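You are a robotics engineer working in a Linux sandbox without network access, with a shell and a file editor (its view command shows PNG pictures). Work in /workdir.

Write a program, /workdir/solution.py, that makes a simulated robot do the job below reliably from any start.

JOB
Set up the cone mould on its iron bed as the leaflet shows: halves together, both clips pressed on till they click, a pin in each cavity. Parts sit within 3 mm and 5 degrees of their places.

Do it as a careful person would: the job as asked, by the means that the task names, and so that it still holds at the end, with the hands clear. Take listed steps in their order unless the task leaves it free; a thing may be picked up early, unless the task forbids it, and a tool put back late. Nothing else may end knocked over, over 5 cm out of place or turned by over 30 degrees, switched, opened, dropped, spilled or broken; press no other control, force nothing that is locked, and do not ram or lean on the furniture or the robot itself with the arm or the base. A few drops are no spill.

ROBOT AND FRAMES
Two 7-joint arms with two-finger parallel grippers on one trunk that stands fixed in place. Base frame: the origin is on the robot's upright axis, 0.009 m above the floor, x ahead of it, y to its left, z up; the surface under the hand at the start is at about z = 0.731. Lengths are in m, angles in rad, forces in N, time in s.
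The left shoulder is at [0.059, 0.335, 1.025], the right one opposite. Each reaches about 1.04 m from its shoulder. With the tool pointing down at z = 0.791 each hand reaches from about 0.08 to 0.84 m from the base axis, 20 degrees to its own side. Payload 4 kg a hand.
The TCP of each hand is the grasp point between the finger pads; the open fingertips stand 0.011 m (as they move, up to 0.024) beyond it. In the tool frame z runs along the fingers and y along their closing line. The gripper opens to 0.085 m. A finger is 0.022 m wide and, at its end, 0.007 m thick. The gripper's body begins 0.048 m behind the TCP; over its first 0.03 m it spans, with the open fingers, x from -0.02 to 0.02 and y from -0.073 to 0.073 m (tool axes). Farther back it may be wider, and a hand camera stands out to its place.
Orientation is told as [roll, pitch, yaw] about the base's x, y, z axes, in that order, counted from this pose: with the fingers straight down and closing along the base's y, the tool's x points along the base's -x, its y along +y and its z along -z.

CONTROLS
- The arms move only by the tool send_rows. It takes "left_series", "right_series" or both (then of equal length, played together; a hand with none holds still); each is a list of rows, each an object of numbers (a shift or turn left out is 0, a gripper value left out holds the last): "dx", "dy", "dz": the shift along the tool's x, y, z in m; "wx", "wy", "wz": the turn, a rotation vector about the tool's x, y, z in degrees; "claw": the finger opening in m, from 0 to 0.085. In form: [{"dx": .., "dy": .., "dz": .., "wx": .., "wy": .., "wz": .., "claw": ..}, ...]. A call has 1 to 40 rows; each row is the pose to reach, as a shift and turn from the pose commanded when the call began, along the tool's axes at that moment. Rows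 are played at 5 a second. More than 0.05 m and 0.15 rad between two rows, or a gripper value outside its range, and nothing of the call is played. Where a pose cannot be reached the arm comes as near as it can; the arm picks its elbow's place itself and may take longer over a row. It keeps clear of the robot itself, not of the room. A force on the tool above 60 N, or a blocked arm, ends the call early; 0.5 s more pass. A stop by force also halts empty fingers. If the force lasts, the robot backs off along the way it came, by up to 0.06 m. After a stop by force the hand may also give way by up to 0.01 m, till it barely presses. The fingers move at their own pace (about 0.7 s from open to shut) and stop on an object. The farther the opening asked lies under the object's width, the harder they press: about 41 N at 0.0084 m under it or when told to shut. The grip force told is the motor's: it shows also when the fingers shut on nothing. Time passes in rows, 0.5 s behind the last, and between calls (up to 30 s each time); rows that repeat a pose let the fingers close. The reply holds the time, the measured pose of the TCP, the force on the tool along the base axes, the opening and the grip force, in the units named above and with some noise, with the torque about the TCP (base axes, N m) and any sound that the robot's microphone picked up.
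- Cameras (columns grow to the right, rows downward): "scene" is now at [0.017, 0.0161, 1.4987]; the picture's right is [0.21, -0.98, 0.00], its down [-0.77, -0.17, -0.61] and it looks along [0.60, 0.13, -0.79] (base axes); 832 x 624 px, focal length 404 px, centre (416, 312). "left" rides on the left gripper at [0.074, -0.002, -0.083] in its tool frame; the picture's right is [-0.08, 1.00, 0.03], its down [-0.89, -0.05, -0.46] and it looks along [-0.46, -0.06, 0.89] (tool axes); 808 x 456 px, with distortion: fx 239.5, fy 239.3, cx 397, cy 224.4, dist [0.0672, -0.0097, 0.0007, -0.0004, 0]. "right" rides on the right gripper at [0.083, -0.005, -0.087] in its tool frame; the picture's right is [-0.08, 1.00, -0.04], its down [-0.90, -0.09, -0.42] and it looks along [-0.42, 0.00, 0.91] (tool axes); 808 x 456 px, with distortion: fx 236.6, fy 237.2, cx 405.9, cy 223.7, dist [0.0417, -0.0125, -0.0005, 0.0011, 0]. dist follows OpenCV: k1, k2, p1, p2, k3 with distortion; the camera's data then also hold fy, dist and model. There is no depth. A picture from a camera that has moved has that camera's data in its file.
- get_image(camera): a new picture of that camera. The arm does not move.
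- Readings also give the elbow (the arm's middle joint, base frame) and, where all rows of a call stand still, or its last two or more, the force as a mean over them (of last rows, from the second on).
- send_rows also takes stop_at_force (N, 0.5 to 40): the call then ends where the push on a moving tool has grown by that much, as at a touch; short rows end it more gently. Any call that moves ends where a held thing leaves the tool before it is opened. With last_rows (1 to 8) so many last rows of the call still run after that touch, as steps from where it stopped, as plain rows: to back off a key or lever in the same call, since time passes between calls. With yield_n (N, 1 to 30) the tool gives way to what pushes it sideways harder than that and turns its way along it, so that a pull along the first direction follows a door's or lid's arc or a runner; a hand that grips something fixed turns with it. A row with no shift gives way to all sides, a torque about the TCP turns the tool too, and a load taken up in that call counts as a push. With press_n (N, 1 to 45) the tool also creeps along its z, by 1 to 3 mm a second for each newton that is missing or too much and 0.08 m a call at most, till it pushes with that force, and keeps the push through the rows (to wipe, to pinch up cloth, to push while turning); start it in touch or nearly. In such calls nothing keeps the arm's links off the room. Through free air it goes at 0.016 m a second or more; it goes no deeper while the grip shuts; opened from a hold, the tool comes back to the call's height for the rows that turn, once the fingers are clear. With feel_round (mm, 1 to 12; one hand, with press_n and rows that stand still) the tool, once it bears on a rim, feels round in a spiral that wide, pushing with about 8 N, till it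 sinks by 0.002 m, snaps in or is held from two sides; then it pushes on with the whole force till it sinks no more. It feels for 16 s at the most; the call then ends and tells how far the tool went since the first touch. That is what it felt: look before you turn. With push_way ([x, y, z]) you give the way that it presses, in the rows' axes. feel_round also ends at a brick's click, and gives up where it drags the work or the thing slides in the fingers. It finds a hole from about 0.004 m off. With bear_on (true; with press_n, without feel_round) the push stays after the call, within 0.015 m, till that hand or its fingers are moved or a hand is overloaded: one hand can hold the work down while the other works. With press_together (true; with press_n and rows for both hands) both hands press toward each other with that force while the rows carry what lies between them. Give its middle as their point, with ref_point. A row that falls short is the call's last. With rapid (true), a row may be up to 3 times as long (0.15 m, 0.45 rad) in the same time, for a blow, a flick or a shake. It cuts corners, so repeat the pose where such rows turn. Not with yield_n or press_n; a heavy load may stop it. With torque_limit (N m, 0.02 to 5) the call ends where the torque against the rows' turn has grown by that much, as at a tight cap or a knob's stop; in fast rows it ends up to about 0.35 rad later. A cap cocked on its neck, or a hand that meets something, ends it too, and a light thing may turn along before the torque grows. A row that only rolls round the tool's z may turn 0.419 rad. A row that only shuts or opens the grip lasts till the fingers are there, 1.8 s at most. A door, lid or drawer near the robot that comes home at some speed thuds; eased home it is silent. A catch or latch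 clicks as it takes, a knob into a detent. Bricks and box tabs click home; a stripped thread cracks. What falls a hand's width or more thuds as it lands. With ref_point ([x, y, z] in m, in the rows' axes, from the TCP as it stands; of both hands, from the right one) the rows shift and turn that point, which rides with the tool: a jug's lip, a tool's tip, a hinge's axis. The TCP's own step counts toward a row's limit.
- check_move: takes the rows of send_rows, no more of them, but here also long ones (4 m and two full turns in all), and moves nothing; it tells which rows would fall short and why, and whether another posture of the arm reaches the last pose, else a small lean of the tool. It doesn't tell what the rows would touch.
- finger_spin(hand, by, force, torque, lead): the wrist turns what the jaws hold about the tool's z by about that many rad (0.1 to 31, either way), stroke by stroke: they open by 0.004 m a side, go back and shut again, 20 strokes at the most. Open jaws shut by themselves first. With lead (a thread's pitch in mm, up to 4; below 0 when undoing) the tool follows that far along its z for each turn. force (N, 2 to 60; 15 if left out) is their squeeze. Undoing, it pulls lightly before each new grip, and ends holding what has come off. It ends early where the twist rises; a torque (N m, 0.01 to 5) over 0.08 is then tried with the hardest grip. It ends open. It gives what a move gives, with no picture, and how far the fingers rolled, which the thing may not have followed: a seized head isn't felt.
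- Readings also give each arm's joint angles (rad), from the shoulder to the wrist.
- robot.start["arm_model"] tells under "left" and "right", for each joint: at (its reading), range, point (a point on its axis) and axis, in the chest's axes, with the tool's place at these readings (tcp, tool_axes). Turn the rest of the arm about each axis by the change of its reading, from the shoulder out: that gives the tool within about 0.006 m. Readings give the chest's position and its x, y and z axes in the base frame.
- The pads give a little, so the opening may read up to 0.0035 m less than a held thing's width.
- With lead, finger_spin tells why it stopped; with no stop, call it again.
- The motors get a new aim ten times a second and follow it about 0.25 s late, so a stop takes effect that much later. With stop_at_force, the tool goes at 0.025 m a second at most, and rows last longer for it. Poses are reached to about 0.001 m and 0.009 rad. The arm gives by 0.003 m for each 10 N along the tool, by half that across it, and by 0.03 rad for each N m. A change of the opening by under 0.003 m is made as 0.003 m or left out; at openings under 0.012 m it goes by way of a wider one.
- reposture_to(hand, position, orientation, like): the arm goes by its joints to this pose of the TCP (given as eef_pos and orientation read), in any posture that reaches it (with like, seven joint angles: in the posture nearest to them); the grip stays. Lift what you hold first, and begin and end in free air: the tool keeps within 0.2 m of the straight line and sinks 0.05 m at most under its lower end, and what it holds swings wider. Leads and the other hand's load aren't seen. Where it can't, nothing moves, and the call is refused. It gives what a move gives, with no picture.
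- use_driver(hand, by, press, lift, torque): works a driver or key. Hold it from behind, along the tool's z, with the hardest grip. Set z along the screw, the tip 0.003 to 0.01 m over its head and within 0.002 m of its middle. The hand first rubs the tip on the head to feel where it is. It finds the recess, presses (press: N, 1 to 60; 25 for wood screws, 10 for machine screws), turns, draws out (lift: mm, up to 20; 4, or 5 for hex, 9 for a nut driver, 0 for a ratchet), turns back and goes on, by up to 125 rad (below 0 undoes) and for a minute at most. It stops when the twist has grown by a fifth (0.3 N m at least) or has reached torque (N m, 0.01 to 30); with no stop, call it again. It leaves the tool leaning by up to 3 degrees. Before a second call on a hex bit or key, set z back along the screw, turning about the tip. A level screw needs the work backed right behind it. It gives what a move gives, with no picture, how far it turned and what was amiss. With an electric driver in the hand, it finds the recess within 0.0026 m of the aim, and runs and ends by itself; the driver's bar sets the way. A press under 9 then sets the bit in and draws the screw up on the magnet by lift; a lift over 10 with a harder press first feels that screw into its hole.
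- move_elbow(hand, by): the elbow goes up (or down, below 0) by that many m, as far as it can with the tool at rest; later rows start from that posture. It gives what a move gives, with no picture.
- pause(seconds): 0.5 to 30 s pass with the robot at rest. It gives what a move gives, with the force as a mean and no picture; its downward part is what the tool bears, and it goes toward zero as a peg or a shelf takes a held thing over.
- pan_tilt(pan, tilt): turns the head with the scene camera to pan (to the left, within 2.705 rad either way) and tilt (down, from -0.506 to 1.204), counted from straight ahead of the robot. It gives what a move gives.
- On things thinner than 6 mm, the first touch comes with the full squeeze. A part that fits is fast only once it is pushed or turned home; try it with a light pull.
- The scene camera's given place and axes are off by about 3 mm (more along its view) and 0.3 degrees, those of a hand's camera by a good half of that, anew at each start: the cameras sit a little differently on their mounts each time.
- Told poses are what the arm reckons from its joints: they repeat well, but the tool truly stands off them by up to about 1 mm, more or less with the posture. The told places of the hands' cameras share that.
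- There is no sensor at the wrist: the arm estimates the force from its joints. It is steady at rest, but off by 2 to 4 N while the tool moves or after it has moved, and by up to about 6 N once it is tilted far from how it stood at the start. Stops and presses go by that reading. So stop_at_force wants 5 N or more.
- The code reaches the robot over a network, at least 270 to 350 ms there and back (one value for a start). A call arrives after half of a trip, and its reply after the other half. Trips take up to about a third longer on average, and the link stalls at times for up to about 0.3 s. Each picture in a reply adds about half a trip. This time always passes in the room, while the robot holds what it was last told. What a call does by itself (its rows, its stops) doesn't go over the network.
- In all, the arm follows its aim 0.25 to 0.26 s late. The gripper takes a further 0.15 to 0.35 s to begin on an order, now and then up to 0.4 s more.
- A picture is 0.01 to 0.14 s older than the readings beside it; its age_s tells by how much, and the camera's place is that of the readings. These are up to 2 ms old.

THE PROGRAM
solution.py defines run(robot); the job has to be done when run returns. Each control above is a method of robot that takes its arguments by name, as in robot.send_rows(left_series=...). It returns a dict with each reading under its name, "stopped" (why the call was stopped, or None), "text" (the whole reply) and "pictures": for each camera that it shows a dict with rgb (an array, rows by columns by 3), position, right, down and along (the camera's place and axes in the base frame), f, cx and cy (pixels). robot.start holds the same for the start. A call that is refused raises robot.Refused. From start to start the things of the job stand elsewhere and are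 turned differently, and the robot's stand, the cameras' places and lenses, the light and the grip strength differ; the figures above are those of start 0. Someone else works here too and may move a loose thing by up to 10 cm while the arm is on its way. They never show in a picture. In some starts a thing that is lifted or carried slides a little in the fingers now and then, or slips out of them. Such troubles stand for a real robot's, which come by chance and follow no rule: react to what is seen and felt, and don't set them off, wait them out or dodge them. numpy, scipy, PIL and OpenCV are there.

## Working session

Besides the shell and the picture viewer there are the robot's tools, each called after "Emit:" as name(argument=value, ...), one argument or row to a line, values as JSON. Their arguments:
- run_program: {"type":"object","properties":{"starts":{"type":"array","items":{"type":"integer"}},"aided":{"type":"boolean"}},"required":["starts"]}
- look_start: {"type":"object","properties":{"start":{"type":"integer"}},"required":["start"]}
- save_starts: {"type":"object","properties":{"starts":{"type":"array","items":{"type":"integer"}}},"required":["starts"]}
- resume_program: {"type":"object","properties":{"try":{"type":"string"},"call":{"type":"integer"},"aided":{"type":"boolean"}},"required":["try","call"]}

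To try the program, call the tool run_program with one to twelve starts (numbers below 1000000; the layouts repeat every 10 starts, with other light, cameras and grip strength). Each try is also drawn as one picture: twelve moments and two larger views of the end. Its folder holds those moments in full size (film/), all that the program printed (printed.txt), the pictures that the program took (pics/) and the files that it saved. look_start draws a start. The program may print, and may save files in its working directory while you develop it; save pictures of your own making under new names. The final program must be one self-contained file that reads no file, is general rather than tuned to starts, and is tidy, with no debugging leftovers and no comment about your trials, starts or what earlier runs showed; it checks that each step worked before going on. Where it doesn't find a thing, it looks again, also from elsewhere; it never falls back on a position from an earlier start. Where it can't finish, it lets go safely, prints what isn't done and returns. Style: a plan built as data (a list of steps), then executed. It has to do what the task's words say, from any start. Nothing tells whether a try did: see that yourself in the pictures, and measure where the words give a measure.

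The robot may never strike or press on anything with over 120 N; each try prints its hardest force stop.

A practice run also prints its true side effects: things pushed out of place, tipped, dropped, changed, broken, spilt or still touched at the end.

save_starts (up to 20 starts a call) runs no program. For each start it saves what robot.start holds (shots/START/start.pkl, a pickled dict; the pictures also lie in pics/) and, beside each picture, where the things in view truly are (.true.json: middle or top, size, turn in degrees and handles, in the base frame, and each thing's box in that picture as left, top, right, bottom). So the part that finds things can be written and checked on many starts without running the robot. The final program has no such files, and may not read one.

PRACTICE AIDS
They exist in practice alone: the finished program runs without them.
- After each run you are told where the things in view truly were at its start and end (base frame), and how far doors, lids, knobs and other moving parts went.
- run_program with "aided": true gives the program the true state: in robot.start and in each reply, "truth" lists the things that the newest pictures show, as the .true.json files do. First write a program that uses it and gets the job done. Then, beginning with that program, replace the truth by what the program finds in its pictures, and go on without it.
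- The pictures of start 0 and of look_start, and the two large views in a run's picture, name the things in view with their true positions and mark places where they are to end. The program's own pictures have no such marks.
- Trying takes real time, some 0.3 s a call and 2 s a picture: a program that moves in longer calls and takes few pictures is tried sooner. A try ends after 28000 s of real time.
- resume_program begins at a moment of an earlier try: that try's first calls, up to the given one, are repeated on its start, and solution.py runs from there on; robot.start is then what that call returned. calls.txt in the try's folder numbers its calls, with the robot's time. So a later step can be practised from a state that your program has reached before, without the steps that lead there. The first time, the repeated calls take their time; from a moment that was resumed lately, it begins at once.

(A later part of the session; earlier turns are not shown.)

```bash
cd /workdir && cat src/80_job.py && cat src/30_arm.py
```

```text
# ---------------------------------------------------------------------------------------------
# The steps of the job
# ---------------------------------------------------------------------------------------------

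LANDING = -56.0     # halves come down here, in front of the funnel that the bed's rails make
FINGER_ROOM = 0.02  # the pale half is let go this far in front of the dark one
UNCLICKED = 0.0012  # a clip rests this much higher before it has clicked
RIM = 0.0022        # a pin that stops higher than this may stand on the rim of its cavity
PROBES = [(0, 0), (1.8, 0), (-1.8, 0), (0, 1.8), (0, -1.8), (2.2, 2.2), (-2.2, -2.2), (2.2, -2.2), (-2.2, 2.2)]
CLOSE_ENOUGH = (2.6 * MM, 4.0)


def find_kit(fitter, _):
    fitter.survey()


def make_room(fitter, _):
    """Move away what lies on the bed, or so near it that the mould would block its way."""
    bench = fitter.bench
    mould = [seat.filled(bench) for seat in SEATS]
    first = PALE if DARK in bench.mounted else DARK
    for thing in [thing for thing in bench.loose if thing.kind.name != first.part]:
        if bench.bed.depth(apply(thing.pose, thing.shape.skin)).min() < 0.05:
            later = thing.resting and fitter.option(thing, obstacles=mould[:1] if "half" in thing.kind.name else mould)
            if not later or later.cost > AWKWARD:
                now = fitter.option(thing)
                if now and (not later or now.cost < later.cost - 1):
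                    fitter.shift_aside(now)
    fitter.has_room = True


def stand_half(fitter, seat):
    """Set a half down at the front of the bed and slide it back between the rails."""
    bench = fitter.bench
    home = seat.poses(bench)[0]
    goal = bench.along(y=-FINGER_ROOM) @ home if seat == PALE else home
    fitter.fetch(seat.part, goal[None])
    landing = bench.along(y=(LANDING - seat.place[1]) * bench.size * MM, z=1.2 * MM) @ home
    lag = fitter.line_up(fitter.holding_at(shift(z=0.03) @ landing), stride=0.015)
    fitter.feel(lag @ fitter.holding_at(landing))
    if (fitter.tool @ fitter.load.pose - landing)[2, 3] > 4 * MM:
        raise Setback(f"the {seat.part} does not come down on the bed")
    fitter.feel(lag @ fitter.holding_at(bench.along(y=2 * MM * (seat == DARK), z=1.2 * MM) @ goal), 12)
    fitter.feel(shift(z=-3 * MM) @ fitter.body.aims[fitter.hand], 6, stride=MM)
    fitter.fast.discard(seat)
    bench.mounted[seat] = replace(fitter.let_go(), pose=goal)
    fitter.inspect(seat, [fitter.look()])


def push_back(fitter, seat):
    """Straddle the mould and push a half toward the fence, low down, with the front finger's tip."""
    bench = fitter.bench
    face = bench.bed.pose @ shift(0, (seat.place[1] - HALF_THICK / 2) * bench.size * MM, (PLATE * bench.size + 4.6) * MM)
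    end = fitter.reach([face @ shift(z=abs(tilt) * 0.2 * MM) @ turn(X, 15) @ shift(y=WIDE_OPEN / 2) @ tool_pose(0, 0, 0, yaw, tilt)
                        @ shift(z=-fingertip(WIDE_OPEN)) for tilt in (0, 10, -10) for yaw in (0, 180)],
                       WIDE_OPEN, bench.mounted[seat])
    start = bench.along(y=seat.misfit(bench.mounted[seat], bench)[0][1] - 6 * MM) @ end
    lag = fitter.line_up(shift(z=0.055) @ start)
    fitter.move(lag @ start, stop_at_force=TOUCH)
    fitter.feel(lag @ bench.along(y=2 * MM) @ end, 25, stride=3 * MM)
    fitter.move(bench.along(y=-8 * MM) @ fitter.body.aims[fitter.hand])


def push_to_fence(fitter, seat):
    push_back(fitter, seat)
    fitter.lift()
    bench = fitter.bench
    bench.mounted[seat] = seat.filled(bench)
    fitter.inspect(seat, [fitter.look()])


def close_mould(fitter, seat):
    """Push the pale half onto the dowels, then squeeze both halves, which also measures the joint."""
    bench, body = fitter.bench, fitter.body
    push_back(fitter, seat)
    thickness = 2 * HALF_THICK * bench.size * MM
    middle = bench.bed.pose @ shift(0, (PARTING + 0.3) * MM, 27 * bench.size * MM + fingertip(thickness))
    fitter.move(min((middle @ turn(Z, yaw) @ DOWN for yaw in (0, 180)), key=lambda pose: apart(pose, fitter.tool)[1]),
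                stop_at_force=TOUCH)
    width = body.jaws(fitter.hand, thickness - 0.015)
    body.jaws(fitter.hand, WIDE_OPEN)
    fitter.lift()
    bench.mounted[seat], view = seat.filled(bench), fitter.look()
    for half in (DARK, PALE):
        fitter.inspect(half, [view])
    if width > thickness + 1.5 * MM:
        raise Setback("a gap stays between the halves")
    fitter.fast.add(seat)


def put_clip(fitter, seat):
    goal = fitter.fetch(seat.part, seat.poses(fitter.bench))
    clicks = fitter.body.clicks
    if fitter.lower(goal, 0.038) > 0.01:
        raise Setback("the clip does not go over the mould")
    (fitter.fast.add if fitter.body.clicks > clicks else fitter.fast.discard)(seat)
    fitter.bench.mounted[seat] = replace(fitter.let_go(0.012), pose=goal)


def clip_offset(fitter, seat):
    """How far along the mould the clip is from its seat: where the line of sight meets the height at which it rests."""
    bench, view = fitter.bench, fitter.look()
    for each in (PALE, seat):
        believed = bench.mounted[each]
        fitter.inspect(each, [view])
        bench.mounted.setdefault(each, believed)
    clip, half = (each.misfit(bench.mounted[each], bench)[0] for each in (seat, PALE))
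    sight = (bench.mounted[seat].pose[:3, 3] - view.eye) @ bench.bed.pose[:3, :3]
    return clip[0] - (clip[2] - half[2] - UNCLICKED) * sight[0] / sight[2]


def press_clip(fitter, seat):
    """Slide the clip along the mould to its seat if need be, then press on its back until it clicks."""
    bench, body = fitter.bench, fitter.body
    span, clicks = CLIP_SPAN * bench.size * MM, body.clicks
    astride = fingertip(span) - 0.014
    tool = fitter.reach(seat.poses(bench) @ shift(z=astride) @ DOWN, span + 0.014)
    for _ in range(2):
        offset = clip_offset(fitter, seat)
        if abs(offset) < 1.2 * MM:
            break
        lag = fitter.line_up(bench.along(offset, 0, 0.025) @ tool, opening=span + 0.014, dwell=3)
        fitter.move(lag @ bench.along(offset) @ tool, stop_at_force=TOUCH)
        body.jaws(fitter.hand, span - 4 * MM)
        fitter.feel(lag @ shift(z=0.5 * MM) @ tool, stride=MM)
        body.jaws(fitter.hand, WIDE_OPEN)
        fitter.lift()
    on_top = shift(z=CLIP_BACK * MM + fingertip(0) - astride) @ tool
    body.jaws(fitter.hand, 0)
    lag = fitter.line_up(shift(z=0.016) @ on_top)
    fitter.feel(lag @ shift(z=-3 * MM) @ on_top, 6, stride=1.5 * MM)
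    for force in (12, 18, 24, 31, 38, 45):
        if body.clicks == clicks:
            body.press(fitter.hand, force)
    if body.clicks > clicks:
        fitter.fast.add(seat)
    fitter.lift()


def push_mould(fitter, seat):
    """Push the clipped mould against the fence with the shut fingertips, the hand leaning away from the pins."""
    bench = fitter.bench
    face = bench.bed.pose @ shift(0, (PARTING - HALF_THICK) * bench.size * MM, (PLATE * bench.size + 10) * MM)
    end = fitter.reach([face @ tool_pose(0, 0, 0, yaw, tilt) @ shift(-np.sign(tilt) * 0.011, 0, -fingertip(0))
                        for yaw, tilt in ((-90, 20), (90, -20))], 0, bench.mounted[seat])
    start = bench.along(y=seat.misfit(bench.mounted[seat], bench)[0][1] - 0.01) @ end
    lag = fitter.line_up(shift(z=0.05) @ start, opening=0, dwell=5)
    fitter.move(lag @ start, stop_at_force=TOUCH)
    fitter.feel(lag @ bench.along(y=2 * MM) @ end, 15, stride=1.5 * MM)
    fitter.move(bench.along(y=-8 * MM) @ fitter.body.aims[fitter.hand])
    fitter.lift()
    for each in filter(bench.mounted.get, SEATS):
        bench.mounted[each] = each.filled(bench)
    fitter.since_touch.add(push_mould)


def put_pin(fitter, seat):
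    """Lower a pin into its cavity. If its plug comes down on the rim, try a little to each side."""
    bench = fitter.bench
    goal = fitter.fetch(seat.part, seat.poses(bench))
    heights = [fitter.lower(goal, 0.055)]
    if heights[0] > 0.012:
        raise Setback("the pin does not go into its cavity")
    aims = [bench.along(x * MM, y * MM) @ goal for x, y in PROBES]
    while min(heights) > RIM and np.ptp(heights) < RIM and len(heights) < len(aims):
        heights.append(fitter.lower(aims[len(heights)], heights[0] + 5 * MM))
    if heights[-1] > RIM:
        fitter.lower(aims[np.argmax(np.array(heights) < min(heights) + RIM)], heights[0] + 5 * MM)
    fitter.let_go()
    fitter.inspect(seat, [fitter.look()])


def reseat_pin(fitter, seat):
    fitter.bench.loose.append(fitter.bench.mounted.pop(seat))
    put_pin(fitter, seat)
    check_mould(fitter, seat)


def check_mould(fitter, _):
    """Look down on the finished mould from two places."""
    bench, views = fitter.bench, []
    for x in (-0.06, 0.06):
        fitter.reach([bench.bed.pose @ tool_pose(x, -0.06, 0.075, -90 + yaw, 25) for yaw in (0, 20, -20)], WIDE_OPEN)
        views.append(fitter.look())
    for seat in SEATS:
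        fitter.inspect(seat, views)
    fitter.since_touch.add(check_mould)


def kit_found(fitter, _):
    return fitter.bench is not None


def room_made(fitter, _):
    return fitter.has_room


def mounted(fitter, seat):
    return kit_found(fitter, seat) and seat in fitter.bench.mounted


def in_place(fitter, seat):
    if not mounted(fitter, seat):
        return False
    off, turned = seat.misfit(fitter.bench.mounted[seat], fitter.bench)
    return np.less((norm(off), turned), CLOSE_ENOUGH).all()


def fastened(fitter, seat):
    return mounted(fitter, seat) and seat in fitter.fast


def closed(fitter, seat):
    return fastened(fitter, seat) and (in_place(fitter, seat) or any(fastened(fitter, clip) for clip in CLIPS))


def against_fence(fitter, seat):
    return in_place(fitter, seat) or mounted(fitter, PALE)


def snug(fitter, _):
    return push_mould in fitter.since_touch


def checked(fitter, _):
    return check_mould in fitter.since_touch


@dataclass(frozen=True)
class Step:
    """A step that is not done after its tries ends the job if later steps build on it."""
    text: str
    action: Callable
    is_done: Callable
    seat: Seat = None
    tries: int = 8
    built_on: bool = True


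PLAN = [
    Step("find the kit", find_kit, kit_found),
    Step("make room around the bed", make_room, room_made),
    Step("stand the dark half on the bed", stand_half, mounted, DARK),
    Step("push the dark half against the fence", push_to_fence, against_fence, DARK),
    Step("stand the pale half in front of it", stand_half, mounted, PALE),
    Step("push the halves together", close_mould, closed, PALE),
    Step("put the left clip on", put_clip, mounted, CLIPS[0]),
    Step("press the left clip till it clicks", press_clip, fastened, CLIPS[0], tries=3, built_on=False),
    Step("put the right clip on", put_clip, mounted, CLIPS[1]),
    Step("press the right clip till it clicks", press_clip, fastened, CLIPS[1], tries=3, built_on=False),
    Step("push the mould back to the fence", push_mould, in_place, PALE, tries=3, built_on=False),
    *(Step(f"put a pin in cavity {i + 1}", put_pin, mounted, PINS[i]) for i in (3, 2, 1, 0)),
    Step("settle the mould against the fence", push_mould, snug, PALE, tries=5, built_on=False),
    Step("check the mould", check_mould, checked),
    *(Step(f"set the pin in cavity {i + 1} straight", reseat_pin, in_place, seat, tries=4, built_on=False)
      for i, seat in enumerate(PINS)),
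]


def open_steps(fitter):
    return [step for step in PLAN if not step.is_done(fitter, step.seat)]


def next_step(fitter, tries):
    """Always the first step that is not done, so that whatever comes undone is done again."""
    for step in open_steps(fitter):
        if tries[step] < step.tries:
            return step
        if step.built_on:
            break
    return None


def work_through_plan(fitter):
    tries, failed = Counter(), None
    while step := next_step(fitter, tries):
        try:
            if failed and fitter.bench:
                fitter.stand_back()
                fitter.look_again(failed.seat, step.seat)
                failed = None
                continue
            tries[step] += 1
            print("STEP", step.text)  # DEV
            step.action(fitter, step.seat)
            if not step.is_done(fitter, step.seat):
                raise Setback("it has not worked")
            failed = None
        except Setback as setback:
            print(f"{step.text}: {setback}")
            tries[step] += failed is not None
            failed = step


def run(robot):
    fitter = Fitter(robot)
    work_through_plan(fitter)
    try:
        if fitter.bench:
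            fitter.stand_back()
    except Setback as setback:
        print(f"standing back: {setback}")
    left = [step.text for step in open_steps(fitter)]
    print("Not done: " + "; ".join(left) if left else "The cone mould is set up.")
# ---------------------------------------------------------------------------------------------
# The robot
# ---------------------------------------------------------------------------------------------

DOWN = frame(axes=np.diag([-1.0, 1.0, -1.0]))


def zyz_angles(axes, bend):
    """Angles of three joints about z, y and z that give these axes; bend is the middle one's sign."""
    return np.stack([np.arctan2(bend * axes[:, 1, 2], bend * axes[:, 0, 2]),
                     bend * np.arccos(np.clip(axes[:, 2, 2], -1, 1)),
                     np.arctan2(bend * axes[:, 2, 1], -bend * axes[:, 2, 0])], 1)


class Arm:
    """Kinematics of one arm. Every method takes a stack of postures or poses."""

    def __init__(self, model, chest):
        self.range = np.array(model["range"])
        self.points = apply(chest, model["point"])
        self.axes = unit(np.array(model["axis"]) @ chest[:3, :3].T)
        self.tool = chest @ frame(model["tcp"], Rotation.from_matrix(np.transpose(model["tool_axes"])).as_matrix())
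        self.tool, self.points, self.axes = (a[0] for a in self.forward(-np.array([model["at"]])))
        self.signs = np.sign((self.axes * [Z, Y, Z, Y, Z, Y, Z]).sum(1))
        self.shoulder = self.points[1]
        self.upper, self.fore, self.hand = norm(np.diff([*self.points[1::2], self.tool[:3, 3]], axis=0))

    def forward(self, joints):
        """Tool poses, and a point on each joint's axis with that axis."""
        moved = np.tile(np.eye(4), (len(joints), 1, 1))
        points, axes = [], []
        for point, axis, by in zip(self.points, self.axes, np.transpose(joints)):
            points.append(moved[:, :3, :3] @ point + moved[:, :3, 3])
            axes.append(moved[:, :3, :3] @ axis)
            spin = np.zeros((4, 4))
            spin[:3, :3] = [[0, -axis[2], axis[1]], [axis[2], 0, -axis[0]], [-axis[1], axis[0], 0]]
            spin[:3, 3] = -spin[:3, :3] @ point
            by = by[:, None, None]
            moved = moved @ (np.eye(4) + np.sin(by) * spin + (1 - np.cos(by)) * (spin @ spin))
        return moved @ self.tool, np.stack(points, 1), np.stack(axes, 1)

    def settle(self, joints, poses, rounds=4):
        """The nearest postures that reach the poses, and whether they do."""
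        for last in np.arange(rounds + 1) == rounds:
            tools, points, axes = self.forward(joints)
            error = np.c_[poses[:, :3, 3] - tools[:, :3, 3],
                          0.3 * rotvec(poses[:, :3, :3] @ tools[:, :3, :3].transpose(0, 2, 1))]
            if last:
                return joints, norm(error) < MM
            rates = np.concatenate([np.cross(axes, tools[:, None, :3, 3] - points), 0.3 * axes], 2)
            pull = np.linalg.solve(rates.transpose(0, 2, 1) @ rates + 1e-4 * np.eye(6), error[..., None])
            joints = joints + np.clip((rates @ pull)[..., 0], -0.5, 0.5)

    def postures(self, poses, swivel, bend):
        """Postures for the poses, with the elbow swung out from upright by swivel and the wrist bent
        one way or the other, and whether each one reaches its pose."""
        wrist = poses[:, :3, 3] - self.hand * poses[:, :3, 2] - self.shoulder
        out, span = unit(wrist), np.clip(norm(wrist), 0.2, self.upper + self.fore - 0.002)
        up = unit(Z - out * out[:, 2:])
        lean = np.radians(swivel)[:, None] * np.sign(self.shoulder[1])
        up = up * np.cos(lean) + np.cross(up, out) * np.sin(lean)
        along = (span ** 2 + self.upper ** 2 - self.fore ** 2) / (2 * span)
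        elbow = out * along[:, None] + up * np.sqrt(self.upper ** 2 - along ** 2)[:, None]
        upper, fore, hinge = unit(elbow), unit(out * span[:, None] - elbow), np.cross(up, out)
        upper_axes, fore_axes = (np.stack([np.cross(hinge, v), hinge, v], 2) for v in (upper, fore))
        ahead = np.where(upper[:, 0] > -0.6 * np.abs(upper[:, 1]), 1, -1)
        at_wrist = fore_axes.transpose(0, 2, 1) @ poses[:, :3, :3] @ self.tool[:3, :3].T
        joints = np.c_[zyz_angles(upper_axes, ahead), np.arccos((upper * fore).sum(1)), zyz_angles(at_wrist, bend)]
        return self.settle(joints * self.signs, poses)

    def room(self, joints):
        """How far each posture stays from the joints' ends."""
        return np.minimum(joints - self.range[:, 0], self.range[:, 1] - joints).min(-1)

    def balls(self, joints):
        """Centres and radii of balls that enclose the links, down to the gripper's body."""
        tools, points, _ = self.forward(joints)
        knots = [points[:, 1], points[:, 3], points[:, 5], tools[:, :3, 3] - 0.125 * tools[:, :3, 2]]
        centres, radii = [], []
        for (a, b), count, ends in zip(chain(knots), (9, 8, 7), ((0.06, 0.07), (0.07, 0.055), (0.055, 0.044))):
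            centres.append(np.linspace(a, b, count, axis=1))
            radii.append(np.linspace(*ends, count))
        return np.concatenate(centres, 1), np.concatenate(radii)


class Body:
    """The robot's controls in terms of poses, and its pictures with its own body masked out."""

    def __init__(self, robot):
        self.robot, self.state = robot, dict(robot.start)
        chest = frame(self.state["chest position"], np.transpose(self.state["chest axes"]))
        self.arms = {hand: Arm(self.state["arm_model"][hand], chest) for hand in HANDS}
        self.aims = {hand: self.pose(hand) for hand in HANDS}
        self.mounts = {hand: inverse(self.pose(hand)) @ told_pose(self.state["pictures"][hand]) for hand in HANDS}
        self.fixes = {camera: np.eye(4) for camera in (*HANDS, "scene")}
        self.unsure, self.clicks = set(), 0

    def pose(self, hand):
        axes = Rotation.from_euler("xyz", self.state[hand + "_orientation"]).as_matrix()
        return frame(self.state[hand + "_eef_pos"], axes) @ DOWN

    def joints(self, hand):
        return np.array(self.state[hand + "_joint angles"])

    def opening(self, hand):
        return float(np.clip(self.state[hand + "_width"], 0, 0.086))

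    def force(self, hand):
        return np.array(self.state[hand + "_contact_force"])

    def call(self, control, **arguments):
        try:
            reply = getattr(self.robot, control)(**arguments)
        except self.robot.Refused as refusal:
            raise NoWay(f"{control} was refused: {refusal}") from refusal
        self.state.update(reply)
        self.clicks += any(sound in str(reply.get("heard")) for sound in ("snap", "click"))
        return reply

    def rows(self, hand, poses, opening=None):
        rows = []
        for pose in poses:
            step = inverse(self.aims[hand]) @ pose
            values = np.r_[step[:3, 3], np.degrees(rotvec(step[:3, :3]))].tolist()
            rows.append(dict(zip(("dx", "dy", "dz", "wx", "wy", "wz"), values)))
            if opening is not None:
                rows[-1]["claw"] = float(np.clip(opening, 0, WIDE_OPEN))
        return rows

    def glide(self, hand, *goals, stride=0.03, opening=None, dwell=1, **options):
        """Move straight from goal to goal. Returns why the move was stopped, if it was."""
        poses = []
        for a, b in chain([self.aims[hand], *goals]):
            step = inverse(a) @ b
            count = int(max(norm(step[:3, 3]) / stride, norm(rotvec(step[:3, :3])) / 0.13)) + 1
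            poses += [blend(a, b, (i + 1) / count) for i in range(count)]
        poses += poses[-1:] * dwell
        for first in range(0, len(poses), 40):
            batch = poses[first:first + 40]
            stopped = self.call("send_rows", **{hand + "_series": self.rows(hand, batch, opening)}, **options)["stopped"]
            self.aims[hand] = batch[-1]
            at_ease = norm(self.force(hand)) < 7
            astray = at_ease and norm((batch[-1] - self.pose(hand))[:3, 3]) > 6 * MM
            if stopped or astray or (at_ease and hand in self.unsure):
                self.aims[hand] = self.pose(hand)
                self.unsure.discard(hand)
            if stopped:
                self.unsure.add(hand)
                return stopped
        return None

    def jaws(self, hand, opening):
        """Set the jaws and return the opening that they come to."""
        self.glide(hand, self.aims[hand], opening=opening, dwell=2)
        return self.opening(hand)

    def press(self, hand, force):
        """Push along the fingers with a force; the aim creeps on by an unknown length."""
        self.glide(hand, self.aims[hand], press_n=force, dwell=4)
        self.unsure.add(hand)

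    def swing(self, hand, joints):
        """Go to a posture by the joints."""
        pose = self.arms[hand].forward([joints])[0][0]
        angles = Rotation.from_matrix((pose @ DOWN)[:3, :3]).as_euler("xyz")
        stopped = self.call("reposture_to", hand=hand, position=pose[:3, 3].tolist(), orientation=angles.tolist(),
                            like=np.asarray(joints).tolist())["stopped"]
        self.aims[hand] = self.pose(hand) if stopped else pose
        (self.unsure.add if stopped else self.unsure.discard)(hand)
        return stopped

    def camera_box(self, hand):
        """Corners of a box around the hand's camera and its bracket, in the tool frame."""
        x, y, z = self.mounts[hand][:3, 3]
        return np.array([(0.03, y - 0.052, z - 0.04), (x + 0.024, y + 0.052, z + 0.01)])

    def look(self, camera):
        return self.view(camera, self.call("get_image", camera=camera)["pictures"][camera])

    def view(self, camera, picture):
        view = View(camera, picture, self.fixes[camera])
        ball = unit(np.vstack([ring(1, z, 12) for z in (-2, -0.6, 0, 0.6, 2)]))
        for hand in HANDS:
            boxes = list(hand_boxes(self.opening(hand)))
            centres, radii = self.arms[hand].balls([self.joints(hand)])
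            links = [centre + 1.25 * radius * ball for centre, radius in zip(centres[0], radii)]
            if hand == camera:
                links = links[:-8]
            else:
                boxes.append(self.camera_box(hand))
            for low, high in boxes:
                view.blank(view.open, apply(self.pose(hand), box(*np.linspace(low, high, 3).T)), 5 if hand == camera else 4)
            for a, b in chain(links):
                view.blank(view.open, np.vstack([a, b]), 2)
        return view
```

```bash
cd /workdir && cat dev/lib.py dev/ex10.py dev/main.py dev/build.sh dev/log.sh dev/ev.sh; cut -c1-170 runs/025_start1055/printed.txt | head -60
```

```text
import glob,pickle,sys,json,time,os
PIXEL_ORIGIN=0.5
for f in sorted(glob.glob('/workdir/src/*.py')): exec(compile(open(f).read(),f,'exec'))
from mont import mont
np.set_printoptions(precision=4,suppress=True,linewidth=160)
R0=np.diag([-1.,1,-1])
def draw(view,items,zoom=3,size=None,pad=25):
    pts=[]
    for shape,pose in items:
        m=match_edges(shape,view,inverse(view.pose)@pose,2)
        pts.append((view.project(apply(pose,m.points)),m))
    allp=np.vstack([p for p,m in pts]+[view.project(apply(pose,shape.middle[None]),True) for shape,pose in items])
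    h,w=view.open.shape
    x0,y0=np.clip(allp.min(0)-pad,0,[w-20,h-20]).astype(int);x1,y1=np.clip(allp.max(0)+pad,[x0+10,y0+10],[w,h]).astype(int)
    if size: zoom=min(size[0]/(x1-x0),size[1]/(y1-y0))
    im=(255*(np.clip(view.image[y0:y1,x0:x1,::-1],0,255)/255.)**0.7).astype(np.uint8)
    im=cv2.resize(im,None,fx=zoom,fy=zoom,interpolation=cv2.INTER_CUBIC)
    for p,m in pts:
        for q,o,wt in zip(p,m.offsets,m.weights):
            cv2.circle(im,tuple(np.rint((q-[x0,y0]+0.5)*zoom-0.5).astype(int)),1,(0,255,0) if abs(o)<0.8 and wt>0.2 else (255,0,255),-1)
    return im
class FakeRobot:
    class Refused(Exception): pass
    def __init__(s,start): s.start=start
def records(run):
    out=[]
    with open(run+'/shots.pkl','rb') as f:
        while True:
            try: out.append(pickle.load(f))
            except EOFError: return out
def load(run,which=None,fixes=True):
    b=Body(FakeRobot(pickle.load(open(run+'/start.pkl','rb'))));vs=[]
    for n,cam,pic,st,fx in records(run):
        if which is not None and n not in which: continue
        pic=dict(pic);pic['rgb']=cv2.imdecode(pic['rgb'],1);b.state.update(st)
        if fixes: b.fixes=fx
        v=b.view(cam,pic);v.n=n;v.st=st;vs.append(v)
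    return b,vs
def truth(i):
    seen={}
    for k in (i%10,i%10+10):
      for c in ['scene','left','right']:
        for t in json.load(open(f'/workdir/shots/{k}/pics/000_{c}.true.json'))['things']: seen[(t['name'],tuple(np.round(t['centre'],2)))]=t
    return list(seen.values())
def true_z(i): return [t for t in truth(i) if 'dark' in t['name']][0]['foot_top_z'][0]
def true_s(i): return [t for t in truth(i) if 'dark' in t['name']][0]['size'][0]/0.170
def world(i):
    F=pickle.load(open('/workdir/dev/found.pkl','rb'))[i]
    b,vs=load(f'runs/005_start{i}')
    B=Bench(F[0],F[1]);B.left,B.back,B.front=F[4]
    for v,p in zip(vs,F[3]):v.pose=p
    B.fixed.append(Thing(Kind('leaflet',Shape([p/MM for p in F[5]]),mimics=("wood", "brass", "red", "black")),F[2][1][1]))
    B.fixed.append(Thing(B.kinds['rack'],F[2][2][1]))
    B.loose=[Thing(B.kinds['dark half' if d=='dark' else n],p) for (n,p),d in zip(F[2][3:],F[6]) if d!='burr']
    for v in vs:B.tint(v)
    return b,vs,B
def rundir(p): return sorted(glob.glob('/workdir/runs/*%s'%p))[-1]
def bench_at(run,n):
    recs=[]
    with open(run+'/bench.pkl','rb') as f:
        while True:
            try: recs.append(pickle.load(f))
            except EOFError: break
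    _,size,bounds,lf,fixed,mounted,loose,clutter,load=[r for r in recs if r[0]>=n][0]
    B=Bench(fixed[0][1],size);B.left,B.back,B.front=bounds;B.clutter=clutter
    B.kinds['leaflet']=Kind('leaflet',Shape([p/MM for p in lf]),mimics=("wood", "brass", "red", "black"))
    T=lambda d:Thing(B.kinds[d[0]],d[1],resting=d[2])
    B.fixed+=[T(d) for d in fixed[1:]];B.mounted={SEATS[i]:T(d) for i,d in mounted.items()};B.loose=[T(d) for d in loose];B.load=load and T(load)
    return B
def sub(f,a,b):
    s=open(f).read();assert s.count(a)==1,(f,a,s.count(a));open(f,'w').write(s.replace(a,b))
from lib import *
def fitter_at(run,n):
    run=rundir(run);F=Fitter(FakeRobot(pickle.load(open(run+'/start.pkl','rb'))))
    F.bench=bench_at(run,n)
    for h in HANDS: F.body.state[h+'_joint angles']=F.pilot.parked[h]
    return F
def describe(t):
    if not t: return None
    T=t.thing.pose@t.grip.tool;G=t.goal@inverse(t.grip.held)
    return '%s %s>%s %.1f %s c%s o%.0f tilt %.0f>%.0f az %.0f>%.0f g%.1f'%(t.thing.kind.name,t.thing.place.round(3),t.goal[:3,3].round(3),t.cost,t.hand[0],(t.grip.site.centre*1e3).round().astype(int)[[0,2]],(t.grip.opening-t.grip.site.width)*1e3,angle(T[:3,2],-Z)*np.sign(T[2,0]),angle(G[:3,2],-Z)*np.sign(G[2,0]),heading(T[:3,2]),heading(G[:3,2]),t.grip.cost)
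if __name__=='__main__':
  for run,n,xy in (('start46',0,(0.694,0.016)),('start47',280,(0.687,0.335))):
    F=fitter_at(run,n);B=F.bench
    t=min(B.loose,key=lambda t:norm(t.place[:2]-xy));print(t.place,apply(inverse(B.bed.pose),t.place),[round(float(o.depth(t.place)),3) for o in B.fixed])
    S=F.space(t);G=grips(t,S)
    for g in sorted(G,key=lambda g:g.cost)[:12]:
        T=t.pose@g.tool
        c=[approaches(F.pilot,h,T[None],np.array([g.opening]),S)[0].min().round(1) for h in HANDS]
        print('%.1f z%.0f o%.0f tilt %.0f roll %.0f'%(g.cost,g.site.centre[2]/MM,(g.opening-g.site.width)/MM,np.degrees(np.arcsin(T[2,0])),np.degrees(np.arcsin(T[2,1]))),c,'fing',S.least_gap(T[None],finger_points(g.opening)),'bulk',S.least_gap(T[None],F.pilot.bulk_points('left',g.opening)))
    print(len(G),describe(cheapest(F.options(t))))
run=logged(run)
#!/bin/bash
cd /workdir
if [ "$1" = final ]; then cat src/*.py | grep -v '# DEV$' > solution.py; else cat src/*.py dev/trace.py "$@" > solution.py; fi
python3 -m py_compile solution.py && wc -l solution.py
#!/bin/bash
for s in "$@"; do d=$(ls -d /workdir/runs/*_start$s | tail -1); echo "== $d"; grep -v '^   #\|^STEP' $d/log.txt | cut -c1-170; done
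#!/bin/bash
# events only
for s in "$@"; do d=$(ls -d /workdir/runs/*_start$s | tail -1); echo "== $d"; grep -v '^   #\|^STEP\|^inspect' $d/log.txt | grep -B${B:-2} -A${A:-1} '^[a-z ]*[a-z0-9]: \|^ROLL\|^REFUSED\|^EXC\|^Trace' | cut -c1-200; done
#41 stand the dark half on the bed: the hand was stopped: stopped in row 6 (left hand): the held thing left the tool; the commanded pose is now the measur
#64 stand the dark half on the bed: the hand was stopped: stopped in row 6 (left hand): the held thing left the tool; the commanded pose is now the measur
#98 stand the dark half on the bed: the left arm has no free way
#98 stand the dark half on the bed: the left arm has no free way
#98 stand the dark half on the bed: the left arm has no free way
#98 stand the dark half on the bed: the left arm has no free way
#98 stand the dark half on the bed: the left arm has no free way
#98 stand the dark half on the bed: the left arm has no free way
#98 standing back: the left arm has no free way
#98 Not done: stand the dark half on the bed; push the dark half against the fence; stand the pale half in front of it; push the halves together; put the 
```

```bash
cd /workdir && cut -c1-220 runs/025_start1055/log.txt | sed -n 20,125p; cat dev/trace.py; cat src/60_grips.py
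```

```text
STEP make room around the bed
CARRY pin [ 0.668 -0.108  0.744]>[0.515 0.071 0.743] 4.7 r c[  0 -25] o10 tilt -8>-7 az -105>180 g4.1
   #18 59 send r 22 [677.7 -83.9 829. ] e[-0.1 -0.2 -0.4] F [ 1 -1  0] w85.1
   #19 61 repo r  [678.  -83.8 829.5]  F [0 0 0] w85.1
   #20 image right
seen pin q0.61 [0.7 0.5]
   #21 64 send r 7 [678.2 -83.9 798.8] e[-0.3 -0.  -0.6] F [0 0 0] w13.7
   #22 66 send r 3 [678.5 -83.9 764.8] e[-0.4 -0.1 -0.2] F [ 0 -1  2] w13.7 stop_=8.0
   #23 68 send r 3 [678.8 -84.2 765.1] e[-0.1 -0.4  0.1] F [ 0 -1  2] w3.6
   #24 70 send r 6 [678.5 -83.9 829.3] e[-0.4 -0.1 -0.1] F [ 0 -2  0] w3.6
   #25 75 send r 15 [541.7  70.9 829.6] e[ 0.3 -0.1  0.3] F [-1 -1  0] w3.6
   #26 76 repo r  [541.6  70.8 829.1]  F [ 2 -1  0] w3.6
   #27 image right
load q0.16 [-0.  -0.3 -0. ] 0.2 q0.16 [-0.5  0.3  1.5] 6.4
   #28 79 send r 5 [541.1  71.4 794.1] e[-0.3  0.4 -0.2] F [-1 -1  1] w3.6
   #29 81 send r 2 [541.8  70.5 767.1] e[ 0.2 -0.2 -0.5] F [-1 -1  0] w3.6 stop_=8.0
   #30 83 send r 5 [542.4  70.9 765. ] e[0.8 0.2 1.4] F [1 0 1] w3.6 stop_=8.0
   #31 84 send r 3 [541.6  71.  763.8] e[-0.   0.3  0.2] F [ 1 -1  0] w18.7
   #32 87 send r 6 [541.2  71.  828.6] e[-0.4  0.3 -0.3] F [0 0 0] w18.7
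   #33 89 send r 3 [541.2  70.9 828.3] e[-0.4  0.2 -0.6] F [0 0 0] w85.1
   #34 image right
left q0.56 [1.5 1.1]
STEP stand the dark half on the bed
CARRY dark half [0.635 0.276 0.753]>[ 0.63  -0.104  0.74 ] 0.6 l c[ 0 33] o24 tilt 8>7 az -29>-96 g0.0
   #35 99 send r 24 [ 329.6 -420.3 1080.3] e[-0.4 -0.3  0.3] F [0 0 2] w85.1
   #36 104 send l 16 [632.7 276.9 842.9] e[-0.1 -0.3 -0.6] F [-1  1  1] w85.1
   #37 image left
seen dark half q0.83 [0.3 0.1]
   #38 107 send l 6 [633.  277.3 813.5] e[ 0.1 -0.1 -0.1] F [0 1 1] w44.8
   #39 109 send l 3 [632.8 278.  778.5] e[ 0.1  0.4 -0.1] F [0 1 1] w44.8 stop_=8.0
   #40 111 send l 3 [632.8 277.9 778.7] e[0.1 0.3 0.1] F [0 0 1] w20.0
   #41 113 send l 6 [632.8 276.9 843.4] e[ 0.1 -0.7  0.6] F [ 0  1 -1] w9.2 stopped in row 6 (left hand): the held thing left the tool stopped in row 6 (left hand)
stand the dark half on the bed: the hand was stopped: stopped in row 6 (left hand): the held thing left the tool; the commanded pose is now the measured one
   #42 118 send l 16 [ 330.   310.1 1080.3] e[0.  0.1 0.3] F [ 0  2 -1] w9.2
   #43 image scene
   #44 121 send l 6 [ 490.9  210.1 1039.8] e[ 0.9  0.1 -0.2] F [0 1 0] w85.1
   #45 image left
   #46 124 send l 8 [ 780.4  231.6 1038.9] e[ 0.4  1.6 -1.1] F [1 0 2] w85.1
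   #47 image left
   #48 127 send l 8 [ 720.9  -38.7 1039.6] e[ 0.9  1.3 -0.4] F [1 1 0] w85.1
   #49 image left
   #50 131 send l 13 [ 329.8  310.1 1079.5] e[-0.2  0.1 -0.5] F [0 1 0] w85.1
   #51 133 send r 6 [ 520.1 -449.4 1040.5] e[0.1 0.6 0.5] F [1 0 1] w85.1
   #52 image right
   #53 137 send r 8 [ 759.8 -319.7 1041.4] e[-0.2  0.3  1.4] F [1 0 2] w85.1
   #54 image right
   #55 141 send r 9 [ 458.8 -129.4 1040.9] e[-1.2  0.6  0.9] F [ 1 -2  1] w85.1
   #56 image right
   #57 144 send r 9 [ 329.2 -419.6 1080.2] e[-0.8  0.4  0.2] F [0 0 1] w85.1
inspect dark half q0.02 [-1.8 -3.9 -0.1] 0.5
stock 19s pale q0.72 [ 0.515 -0.151  0.754] | dark q0.69 [0.657 0.313 0.741] | clip q0.60 [ 0.685 -0.219  0.738] | clip q0.54 [ 0.607 -0.339  0.738] | pin q0.62 [0.821 0.192 0.744] | pin q0.62 [0.514 0.07  0.744] | pin q
STEP make room around the bed
STEP stand the dark half on the bed
CARRY dark half [0.657 0.313 0.741]>[0.447 0.19  0.816] 6.7 l c[-66  23] o24 tilt 8>-82 az -36>54 g1.0
   #58 171 repo r  [ 330.3 -419.9 1080.1]  F [2 0 0] w85.1
   #59 176 send l 16 [602.5 354.5 818.5] e[-0.4  0.7 -1.2] F [2 2 0] w85.1
   #60 image left
seen dark half q0.88 [0.6 0.1]
   #61 178 send l 6 [602.4 354.1 789.1] e[-1.1  0.4 -0.7] F [0 1 2] w70.4
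   #62 181 send l 3 [604.  353.4 754.7] e[-0.6 -0.1 -0.7] F [0 1 1] w70.4 stop_=8.0
   #63 183 send l 3 [603.9 353.4 755. ] e[-0.7 -0.1 -0.4] F [0 0 1] w46.4
   #64 185 send l 6 [604.1 353.9 818.6] e[-0.5  0.4 -0.3] F [ 1  1 -1] w35.3 stopped in row 6 (left hand): the held thing left the tool stopped in row 6 (left hand)
stand the dark half on the bed: the hand was stopped: stopped in row 6 (left hand): the held thing left the tool; the commanded pose is now the measured one
   #65 190 send l 16 [ 329.4  309.7 1079.8] e[-0.6 -0.3 -0.2] F [1 1 0] w35.3
   #66 image scene
   #67 192 send l 6 [ 410.3  250.3 1039.8] e[ 0.3  0.3 -0.2] F [-1  1  1] w85.1
   #68 image left
   #69 196 send l 8 [ 700.5  269.3 1040. ] e[ 0.5 -0.7  0. ] F [0 0 1] w85.1
   #70 image left
   #71 199 send l 8 [ 638.8   -0.9 1040.3] e[-1.2 -0.9  0.3] F [1 0 0] w85.1
   #72 image left
   #73 202 send l 11 [ 329.4  310.3 1080.2] e[-0.6  0.3  0.2] F [0 1 0] w85.1
   #74 204 send r 6 [ 439.5 -410.  1040.3] e[-0.5  0.   0.3] F [ 1 -1  2] w85.1
   #75 image right
   #76 208 send r 8 [ 680.3 -280.3 1039. ] e[ 0.3 -0.3 -1. ] F [ 2 -2  1] w85.1
   #77 image right
   #78 211 send r 9 [ 379.7  -90.  1039.8] e[-0.3 -0.  -0.2] F [ 3 -1  2] w85.1
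   #79 image right
   #80 214 send r 9 [ 329.4 -420.7 1080.1] e[-0.6 -0.7  0.1] F [ 0 -2  1] w85.1
inspect dark half q0.00 [-0.3  0.1 -0.1] 0.2
stock 14s pale q0.68 [ 0.515 -0.151  0.754] | dark q0.69 [0.654 0.318 0.741] | clip q0.59 [ 0.685 -0.219  0.739] | clip q0.56 [ 0.607 -0.339  0.738] | pin q0.65 [0.821 0.192 0.744] | pin q0.64 [ 0.416 -0.073  0.744] | pi
STEP make room around the bed
STEP stand the dark half on the bed
CARRY dark half [0.654 0.318 0.741]>[0.484 0.163 0.816] 6.9 l c[ 0 23] o24 tilt -8>83 az 143>54 g1.0
   #81 238 repo r  [ 329.9 -419.9 1080. ]  F [ 0 -1  1] w85.1
   #82 243 send l 17 [655.6 315.5 819.7] e[ 0.3 -1.   0. ] F [0 1 1] w85.1
   #83 image left
seen dark half q0.87 [0.4 0.1]
   #84 246 send l 6 [656.  315.2 790.2] e[ 0.3 -1.1  0.4] F [0 1 0] w70.4
   #85 248 send l 3 [655.7 316.4 754.6] e[ 0.3 -1.2  0.2] F [0 1 0] w70.4 stop_=8.0
   #86 250 send l 3 [655.7 316.4 755. ] e[ 0.3 -1.2  0.6] F [-2  0  1] w46.1
   #87 252 send l 6 [655.7 316.4 819.3] e[ 0.3 -1.2  0.2] F [0 1 0] w46.1
   #88 259 send l 26 [ 849.4  -68.8 1278.4] e[-1.  -1.2  1.2] F [0 4 0] w46.1
   #89 261 repo l  [ 850.3  -67.2 1277.5]  F [ 1  4 -1] w46.1
   #90 267 send l 25 [456.5 165.2 882.7] e[-0.6  0.1  0.3] F [-1  1  0] w46.1
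   #91 image left
load q0.69 [ 0.   0.4 -0.1] 0.3 q0.69 [-0.   0.3 -0.1] 0.3
   #92 270 send l 5 [456.6 165.3 846.8] e[-0.5  0.2 -0.6] F [0 2 1] w46.1
   #93 272 send l 2 [457.6 165.1 820.8] e[ 0.1  0.1 -0.1] F [-1  2  1] w46.1 stop_=8.0
   #94 274 send l 5 [457.7 165.1 817.9] e[0.2 0.1 1. ] F [-1  3  4] w46.1 stop_=8.0
   #95 276 send l 3 [457.7 165.  817. ] e[ 0.2 -0.   0.1] F [-1  3  1] w60.8
   #96 278 send l 6 [457.4 165.2 882.9] e[-0.1  0.2  0.3] F [0 2 1] w60.8
   #97 280 send l 3 [457.4 165.1 882.7] e[-0.1  0.1  0.1] F [0 2 1] w84.8
   #98 image left
left q0.74 [1.2 0.3]
CARRY dark half [0.466 0.177 0.816]>[ 0.63  -0.104  0.74 ] 6.6 r c[-62  38] o24 tilt 61>-30 az -29>84 g3.6
import pickle,time
np.set_printoptions(precision=3,suppress=True,linewidth=200)
_call=Body.call; _n=[0]
def call(self,control,**a):
    t=time.time()
    try: r=_call(self,control,**a)
    except Setback as e:
        print('REFUSED',e,np.round(a.get('position',0),3),self.joints(a.get('hand','left')),np.round(a.get('like',0),2)); raise
    _n[0]+=1
    h=a.get('hand') or ('left' if 'left_series' in a else 'right' if 'right_series' in a else None)
    if control=='get_image':
        st={k:v for k,v in self.state.items() if k not in('pictures',)}
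        pic=dict(r['pictures'][a['camera']]); pic['rgb']=cv2.imencode('.png',np.asarray(pic['rgb']))[1]
        pickle.dump((_n[0],a['camera'],pic,st,dict(self.fixes)),open('shots.pkl','ab'))
        print('   #%d image %s'%(_n[0],a['camera']))
    elif h and control!='check_move':
        rows=a.get(h+'_series')
        extra=[l for l in r['text'].split('\n') if not l.startswith(('left_','right_','time','chest','head','left joints','right joints'))]
        err=''
        if rows:
            l=rows[-1];A=self.aims[h]@nudge(np.r_[l['dx'],l['dy'],l['dz'],np.radians([l['wx'],l['wy'],l['wz']])]);err='e%s'%((self.pose(h)-A)[:3,3]*1e3).round(1)
        print('   #%d %.0f %s %s'%(_n[0],r['time'],control[:4],h[0]),len(rows) if rows else '',(np.array(r[h+'_eef_pos'])*1e3).round(1),err,'F',np.round(r[h+'_contact_force']).astype(int),'w%.1f'%(r[h+'_width']*1e3),*['%s=%s'%(k[:5],v) for k,v in a.items() if k not in('hand','position','orientation','like') and 'series' not in k],*[x.replace('the force on the tool changed by as much as was asked','TOUCH').split('; the commanded')[0] for x in extra],*[k for k in r if k not in self.robot.start and k!='stopped' and 'joints' not in k and 'mean' not in k])
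    else: print('   #%d'%_n[0],control,r['text'][:200].replace('\n',' '))
    return r
Body.call=call
def describe(t):
    T=t.thing.pose@t.grip.tool;G=t.goal@inverse(t.grip.held)
    return '%s %s>%s %.1f %s c%s o%.0f tilt %.0f>%.0f az %.0f>%.0f g%.1f'%(t.thing.kind.name,t.thing.place.round(3),t.goal[:3,3].round(3),t.cost,t.hand[0],(t.grip.site.centre*1e3).round().astype(int)[[0,2]],(t.grip.opening-t.grip.site.width)*1e3,angle(T[:3,2],-Z)*np.sign(T[2,0]),angle(G[:3,2],-Z)*np.sign(G[2,0]),heading(T[:3,2]),heading(G[:3,2]),t.grip.cost)
_stock=Fitter.take_stock
def stock(self,views):
    t=time.time();_stock(self,views)
    print('stock %.0fs'%(time.time()-t),' | '.join('%s q%.2f%s %s'%(x.kind.name[:4],x.quality,'' if x.resting else ' FREE',x.place.round(3)) for x in self.bench.loose))
    keep(self)
Fitter.take_stock=stock
def keep(F):
    B=F.bench;d=lambda t:(t.kind.name,t.pose,t.resting)
    pickle.dump((_n[0],B.size,(B.left,B.back,B.front),B.fixed[1].shape.pieces,[d(t) for t in B.fixed],{SEATS.index(s):d(t) for s,t in B.mounted.items()},[d(t) for t in B.loose],B.clutter,F.load and d(F.load)),open('bench.pkl','ab'))
_look=Fitter.look
def look(self):
    v=_look(self);keep(self);return v
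Fitter.look=look
class Tee:
    def __init__(s,f,o):s.f,s.o,s.b=f,o,''
    def write(s,t):
        s.f.write(t);s.b+=t
        while '\n' in s.b:
            l,s.b=s.b.split('\n',1)
            if l.startswith(('Not done','The cone','standing','EXC')+tuple(p.text for p in PLAN)): s.o.write('#%d %s\n'%(_n[0],l[:150]))
    def flush(s):pass
def logged(f):
    def run(robot):
        import sys,traceback
        out=sys.stdout; sys.stdout=Tee(open('log.txt','w',buffering=1),out)
        pickle.dump({k:v for k,v in robot.start.items()},open('start.pkl','wb'))
        try: f(robot)
        except Exception as e: traceback.print_exc(file=sys.stdout); print('EXC',repr(e))
        sys.stdout=out
    return run
# ---------------------------------------------------------------------------------------------
# Choosing grips
# ---------------------------------------------------------------------------------------------

HOVER = 0.065


@dataclass(eq=False)
class Site:
    """Where a part can be pinched: a point that goes between the ends of the pads, the closing line,
    the width there and the points on which the pads can bear. Some sites serve only to move it."""
    centre: np.ndarray
    across: np.ndarray
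    width: float
    bearing: np.ndarray
    cost: float = 0.0
    mounts: bool = True
    leans: tuple = (0,)


def grip_sites(thing, size):
    mm, name = size * MM, thing.kind.name

    def site(centre, across, width, bearing, *rest):
        return Site(np.array(centre) * mm, across, width * mm, bearing * mm, *rest)

    if name == "clip":
        wide, leg = (-6, -2, 2, 6), CLIP_SPAN / 2 - 1
        return ([site((0, 0, z), Y, CLIP_SPAN, box(wide, (0,), (0, -4, -8, -12))) for z in (-6, -8)]
                + [site((x, 0, -28), Y, CLIP_FEET, box(wide, (0,), (-30,)), 0.7, False) for x in (-8.5, 0, 8.5)]
                + [site((0, 0, CLIP_BACK / 2), Z, CLIP_BACK, box(wide, wide, (0,)), 1.0, False, (0, -15, 15))]
                + [site((0, y, z), X, CLIP_WIDTH, box((0,), (y,), np.add(wide, z)), 1.0, False, (0, -15, 15))
                   for y in (-leg, leg) for z in (-6, -18)])
    if name == "pin":
        sideways = heading(np.cross(thing.pose[2, :3], Z))
        lines = [turn(Z, sideways + spin)[:3, 0] for spin in range(0, 180, 20)]
        handle, needle = box((0,), (0,), np.arange(8, 26, 2)), box((0,), (0,), np.arange(-28, -10, 2))
        return ([site((0, 0, z), line, PIN_HANDLE, handle) for z in (17, 20, 23) for line in lines]
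                + [site((0, 0, z), line, 3.7, needle, 1.5, False) for z in (-19, -25) for line in lines])
    land = np.array([-4, 0, 4])
    return ([site((x, 0, z), Y, HALF_THICK, box(x + land, (0,), (30, 34, 38, 42)), cost, True, (0, -12, 12))
             for x, z, cost in ((0, 33, 0), (-31, 33, 0.4), (31, 33, 0.4), (-62, 38, 1.5), (62, 38, 1.5))]
            + [site((x, 0, 8), Y, HALF_THICK, box(x + land, (0,), (4, 8, 12)), 1.5, False) for x in (-62, 62)]
            + [site((x, 0, HALF_HEIGHT / 2), Z, HALF_HEIGHT, box(x + land, land, (0,)), 1.0, False, (0, -15, 15))
               for x in (-66, 0, 66)])


@dataclass(eq=False)
class Grip:
    """The tool's pose in the part's frame as it closes, and the part's pose in the tool's once it has."""
    site: Site
    tool: np.ndarray
    held: np.ndarray
    opening: float
    cost: float


def in_boxes(points, boxes, margin):
    return ((points[:, None] > boxes[:, 0] - margin) & (points[:, None] < boxes[:, 1] + margin)).all(-1).any()


def grips(thing, space):
    """The grips that fingers coming straight down can take on the thing."""
    found = []
    for site in grip_sites(thing, space.bench.size):
        centre, across, tip = apply(thing.pose, site.centre), thing.pose[:3, :3] @ site.across, fingertip(site.width)
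        if abs(across[2]) > 0.45:
            continue
        shut = finger_points(site.width)
        jaws = [(site.width + spare * MM, finger_points(site.width + spare * MM), aside * MM * Y, cost)
                for spare, aside, cost in ((24, 0, 0), (15, 0, 0.3), (8, 0, 1), (10, 3.5, 2), (10, -3.5, 2))]
        down = unit(across * across[2] - Z)
        for line, tilt, lean in itertools.product((across, -across), np.arange(-45, 70, 7.5), site.leans):
            upright = frame(centre, np.c_[np.cross(line, down), line, down])
            tool = upright @ turn(Y, tilt) @ shift(z=9 * MM - tip)
            tool[2, 3] += max(0, 1.2 * MM - space.least_height(tool[None], shut)[0])
            held = inverse(tool) @ thing.pose
            bearing, skin = apply(held, site.bearing), apply(held, thing.shape.skin)
            hold = (ramp(np.abs(bearing[:, 0]), 11 * MM, 8 * MM) * ramp(bearing[:, 2], tip, tip - 3 * MM)).mean()
            if hold < 0.35 or in_boxes(skin, hand_boxes(site.width + 4 * MM), 1.5 * MM):
                continue
            tool = about(centre, turn(upright[:3, 0], lean)) @ tool
            passing = np.vstack([skin - drop * tool[2, :3] for drop in (0, 0.012, 0.025)])
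            options = []
            for opening, points, aside, cost in jaws:
                if options and cost > options[-1].cost:
                    break
                gap = space.least_gap(tool[None], np.vstack([shut, points]) + aside)[0]
                if (gap > MM and space.least_height(tool[None], points + aside)[0] > 0
                        and not in_boxes(passing - aside, hand_boxes(opening), MM)):
                    options.append(Grip(site, inverse(thing.pose) @ tool @ frame(aside), held, opening,
                                        cost + 3 * shortfall(gap, 7 * MM)))
            if options:
                grip = min(options, key=lambda option: option.cost)
                grip.cost += site.cost + 4 * (1 - hold) ** 2 + abs(lean) / 8 + abs(across[2]) + 0.3 * (tilt / 45) ** 2
                found.append(grip)
    return found


@dataclass(eq=False)
class Transfer:
    """How a thing gets to a goal: the hand, its grip, and the postures above the two places."""
    cost: float
    thing: Thing
    hand: str
    grip: Grip
    goal: np.ndarray
    above_thing: np.ndarray
    above_goal: np.ndarray


def approaches(pilot, hand, tools, openings, space):
    """For each tool pose and style of posture, the cost of coming down to it and the posture above it."""
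    costs = np.full((len(tools), len(pilot.STYLES)), np.inf)
    raised = np.zeros((*costs.shape, 7))
    for opening in np.unique(openings):
        chosen = np.flatnonzero(openings == opening)
        poses, fingers, bulk = tools[chosen], finger_points(opening), pilot.bulk_points(hand, opening)
        opened = np.vstack([finger_points(WIDE_OPEN)[::5], pilot.bulk_points(hand, WIDE_OPEN)[::2]])
        near = np.minimum(space.least_gap(poses, fingers), space.least_height(poses, fingers) * 20 + 0.01)
        far = np.min([space.least_gap(poses, bulk), space.least_height(poses, bulk),
                      space.least_gap(shift(z=HOVER) @ poses, opened)], axis=0)
        free = (near > 0.5 * MM) & (far > 2 * MM)
        stance_costs, raised[chosen[free]] = pilot.stances(hand, poses[free], HOVER, space)
        costs[chosen[free]] = stance_costs + 3 * (shortfall(near, 5 * MM) + shortfall(far, 12 * MM))[free, None]
    return costs, raised


def best_transfer(pilot, thing, choices, goals, goal_costs, space):
    """The best way to bring the thing to one of the goals with one of the grips, or None."""
    best, bound = None, np.inf
    for hand in HANDS if choices else ():
        takes, above_thing = approaches(pilot, hand, thing.pose @ np.array([grip.tool for grip in choices]),
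                                        np.array([grip.opening for grip in choices]), space)
        takes += np.array([grip.cost for grip in choices])[:, None]
        takes += 0.1 * np.abs(above_thing - pilot.body.joints(hand)).max(-1)
        at_least = takes.min(1)[:, None] + goal_costs
        for pairs in np.array_split(np.argsort(at_least, axis=None), at_least.size // 250 + 1):
            grip, goal = np.unravel_index(pairs[at_least.flat[pairs] < bound], at_least.shape)
            if not len(grip):
                break
            puts, above_goal = approaches(pilot, hand, goals[goal] @ inverse([choices[i].held for i in grip]),
                                          np.array([choices[i].site.width + 5 * MM for i in grip]), space)
            turning = np.abs(above_goal[:, :, None] - above_thing[grip, None]).sum(-1)
            totals = (puts + goal_costs[goal, None])[..., None] + takes[grip, None] + 0.08 * turning
            if totals.min() < bound:
                bound, (i, put, take) = totals.min(), np.unravel_index(totals.argmin(), totals.shape)
                best = Transfer(bound, thing, hand, choices[grip[i]], goals[goal[i]], above_thing[grip[i], take], above_goal[i, put])
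    return best


def handy_rests(thing, bench):
    """Ways to set the thing down, each with a cost, the best heading, and points that want room around them.

    A half that has fallen over is stood on its end, from where it can be turned upright."""
    rests, along, close_by = thing.kind.rests, heading(bench.bed.pose[:3, 0]), ring(0.03, 0.005, 6)
    if "half" in thing.kind.name:
        along += 180 * (thing.kind.name == "pale half")
        lengthwise = box(np.linspace(-0.09, 0.09, 7), (0,), (0.005,))
        ways = [(rests[0], 0, along, lengthwise), (rests[1], 8, along + 90, lengthwise)]
        if thing.pose[2, 2] < 0.8:
            ways += [(rests[2] @ twin, 3, along, close_by) for twin in thing.kind.twins]
        return ways
    behind = np.array([(*(unit(rests[0][:2, 2]) * far), max(0.005, far / 3 - 0.01)) for far in np.linspace(-0.04, 0.2, 9)])
    spins = (0, 180) if thing.kind.name == "clip" else np.array([0, 160, 180, 200]) - heading(thing.pose[2])
    ways = [(rests[0] @ turn(Z, spin), 0, 180 - heading(rests[0][:3, 2]), behind) for spin in spins]
    if thing.kind.name == "clip":
        ways += [(rest @ turn(Z, spin), cost, 0, close_by) for rest, cost in ((rests[2], 2), (rests[1], 6)) for spin in spins]
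    return ways


def handy_places(thing, space):
    """Poses on the open bench from which the thing is easier to mount, and how far each is from ideal."""
    spots = space.bench.top(0.02, inset=0.11).reshape(-1, 3)
    places = np.array([frame(spot) for spot in spots])
    goals, costs = [], []
    for (rest, extra, ideal, needed), off in itertools.product(handy_rests(thing, space.bench), range(-120, 121, 30)):
        poses = places @ turn(Z, ideal + off)
        cost = 12 * shortfall(space.least_gap(poses, needed), 0.07) + 4 * norm(spots[:, :2] - (0.52, 0.08))
        goals.append(poses[cost.argmin()] @ rest)
        costs.append(cost.min() + (off / 50) ** 2 + extra)
    return np.array(goals), np.array(costs)


def rolled(pin, length):
    """A lying pin after its collar has rolled this far; like a cone, it goes round a point beyond its handle."""
    radius = 4.4 * pin.shape.corners[:, 0].max()
    return replace(pin, pose=about(apply(pin.pose, radius * Z), turn(Z, np.degrees(length / radius))) @ pin.pose)
```

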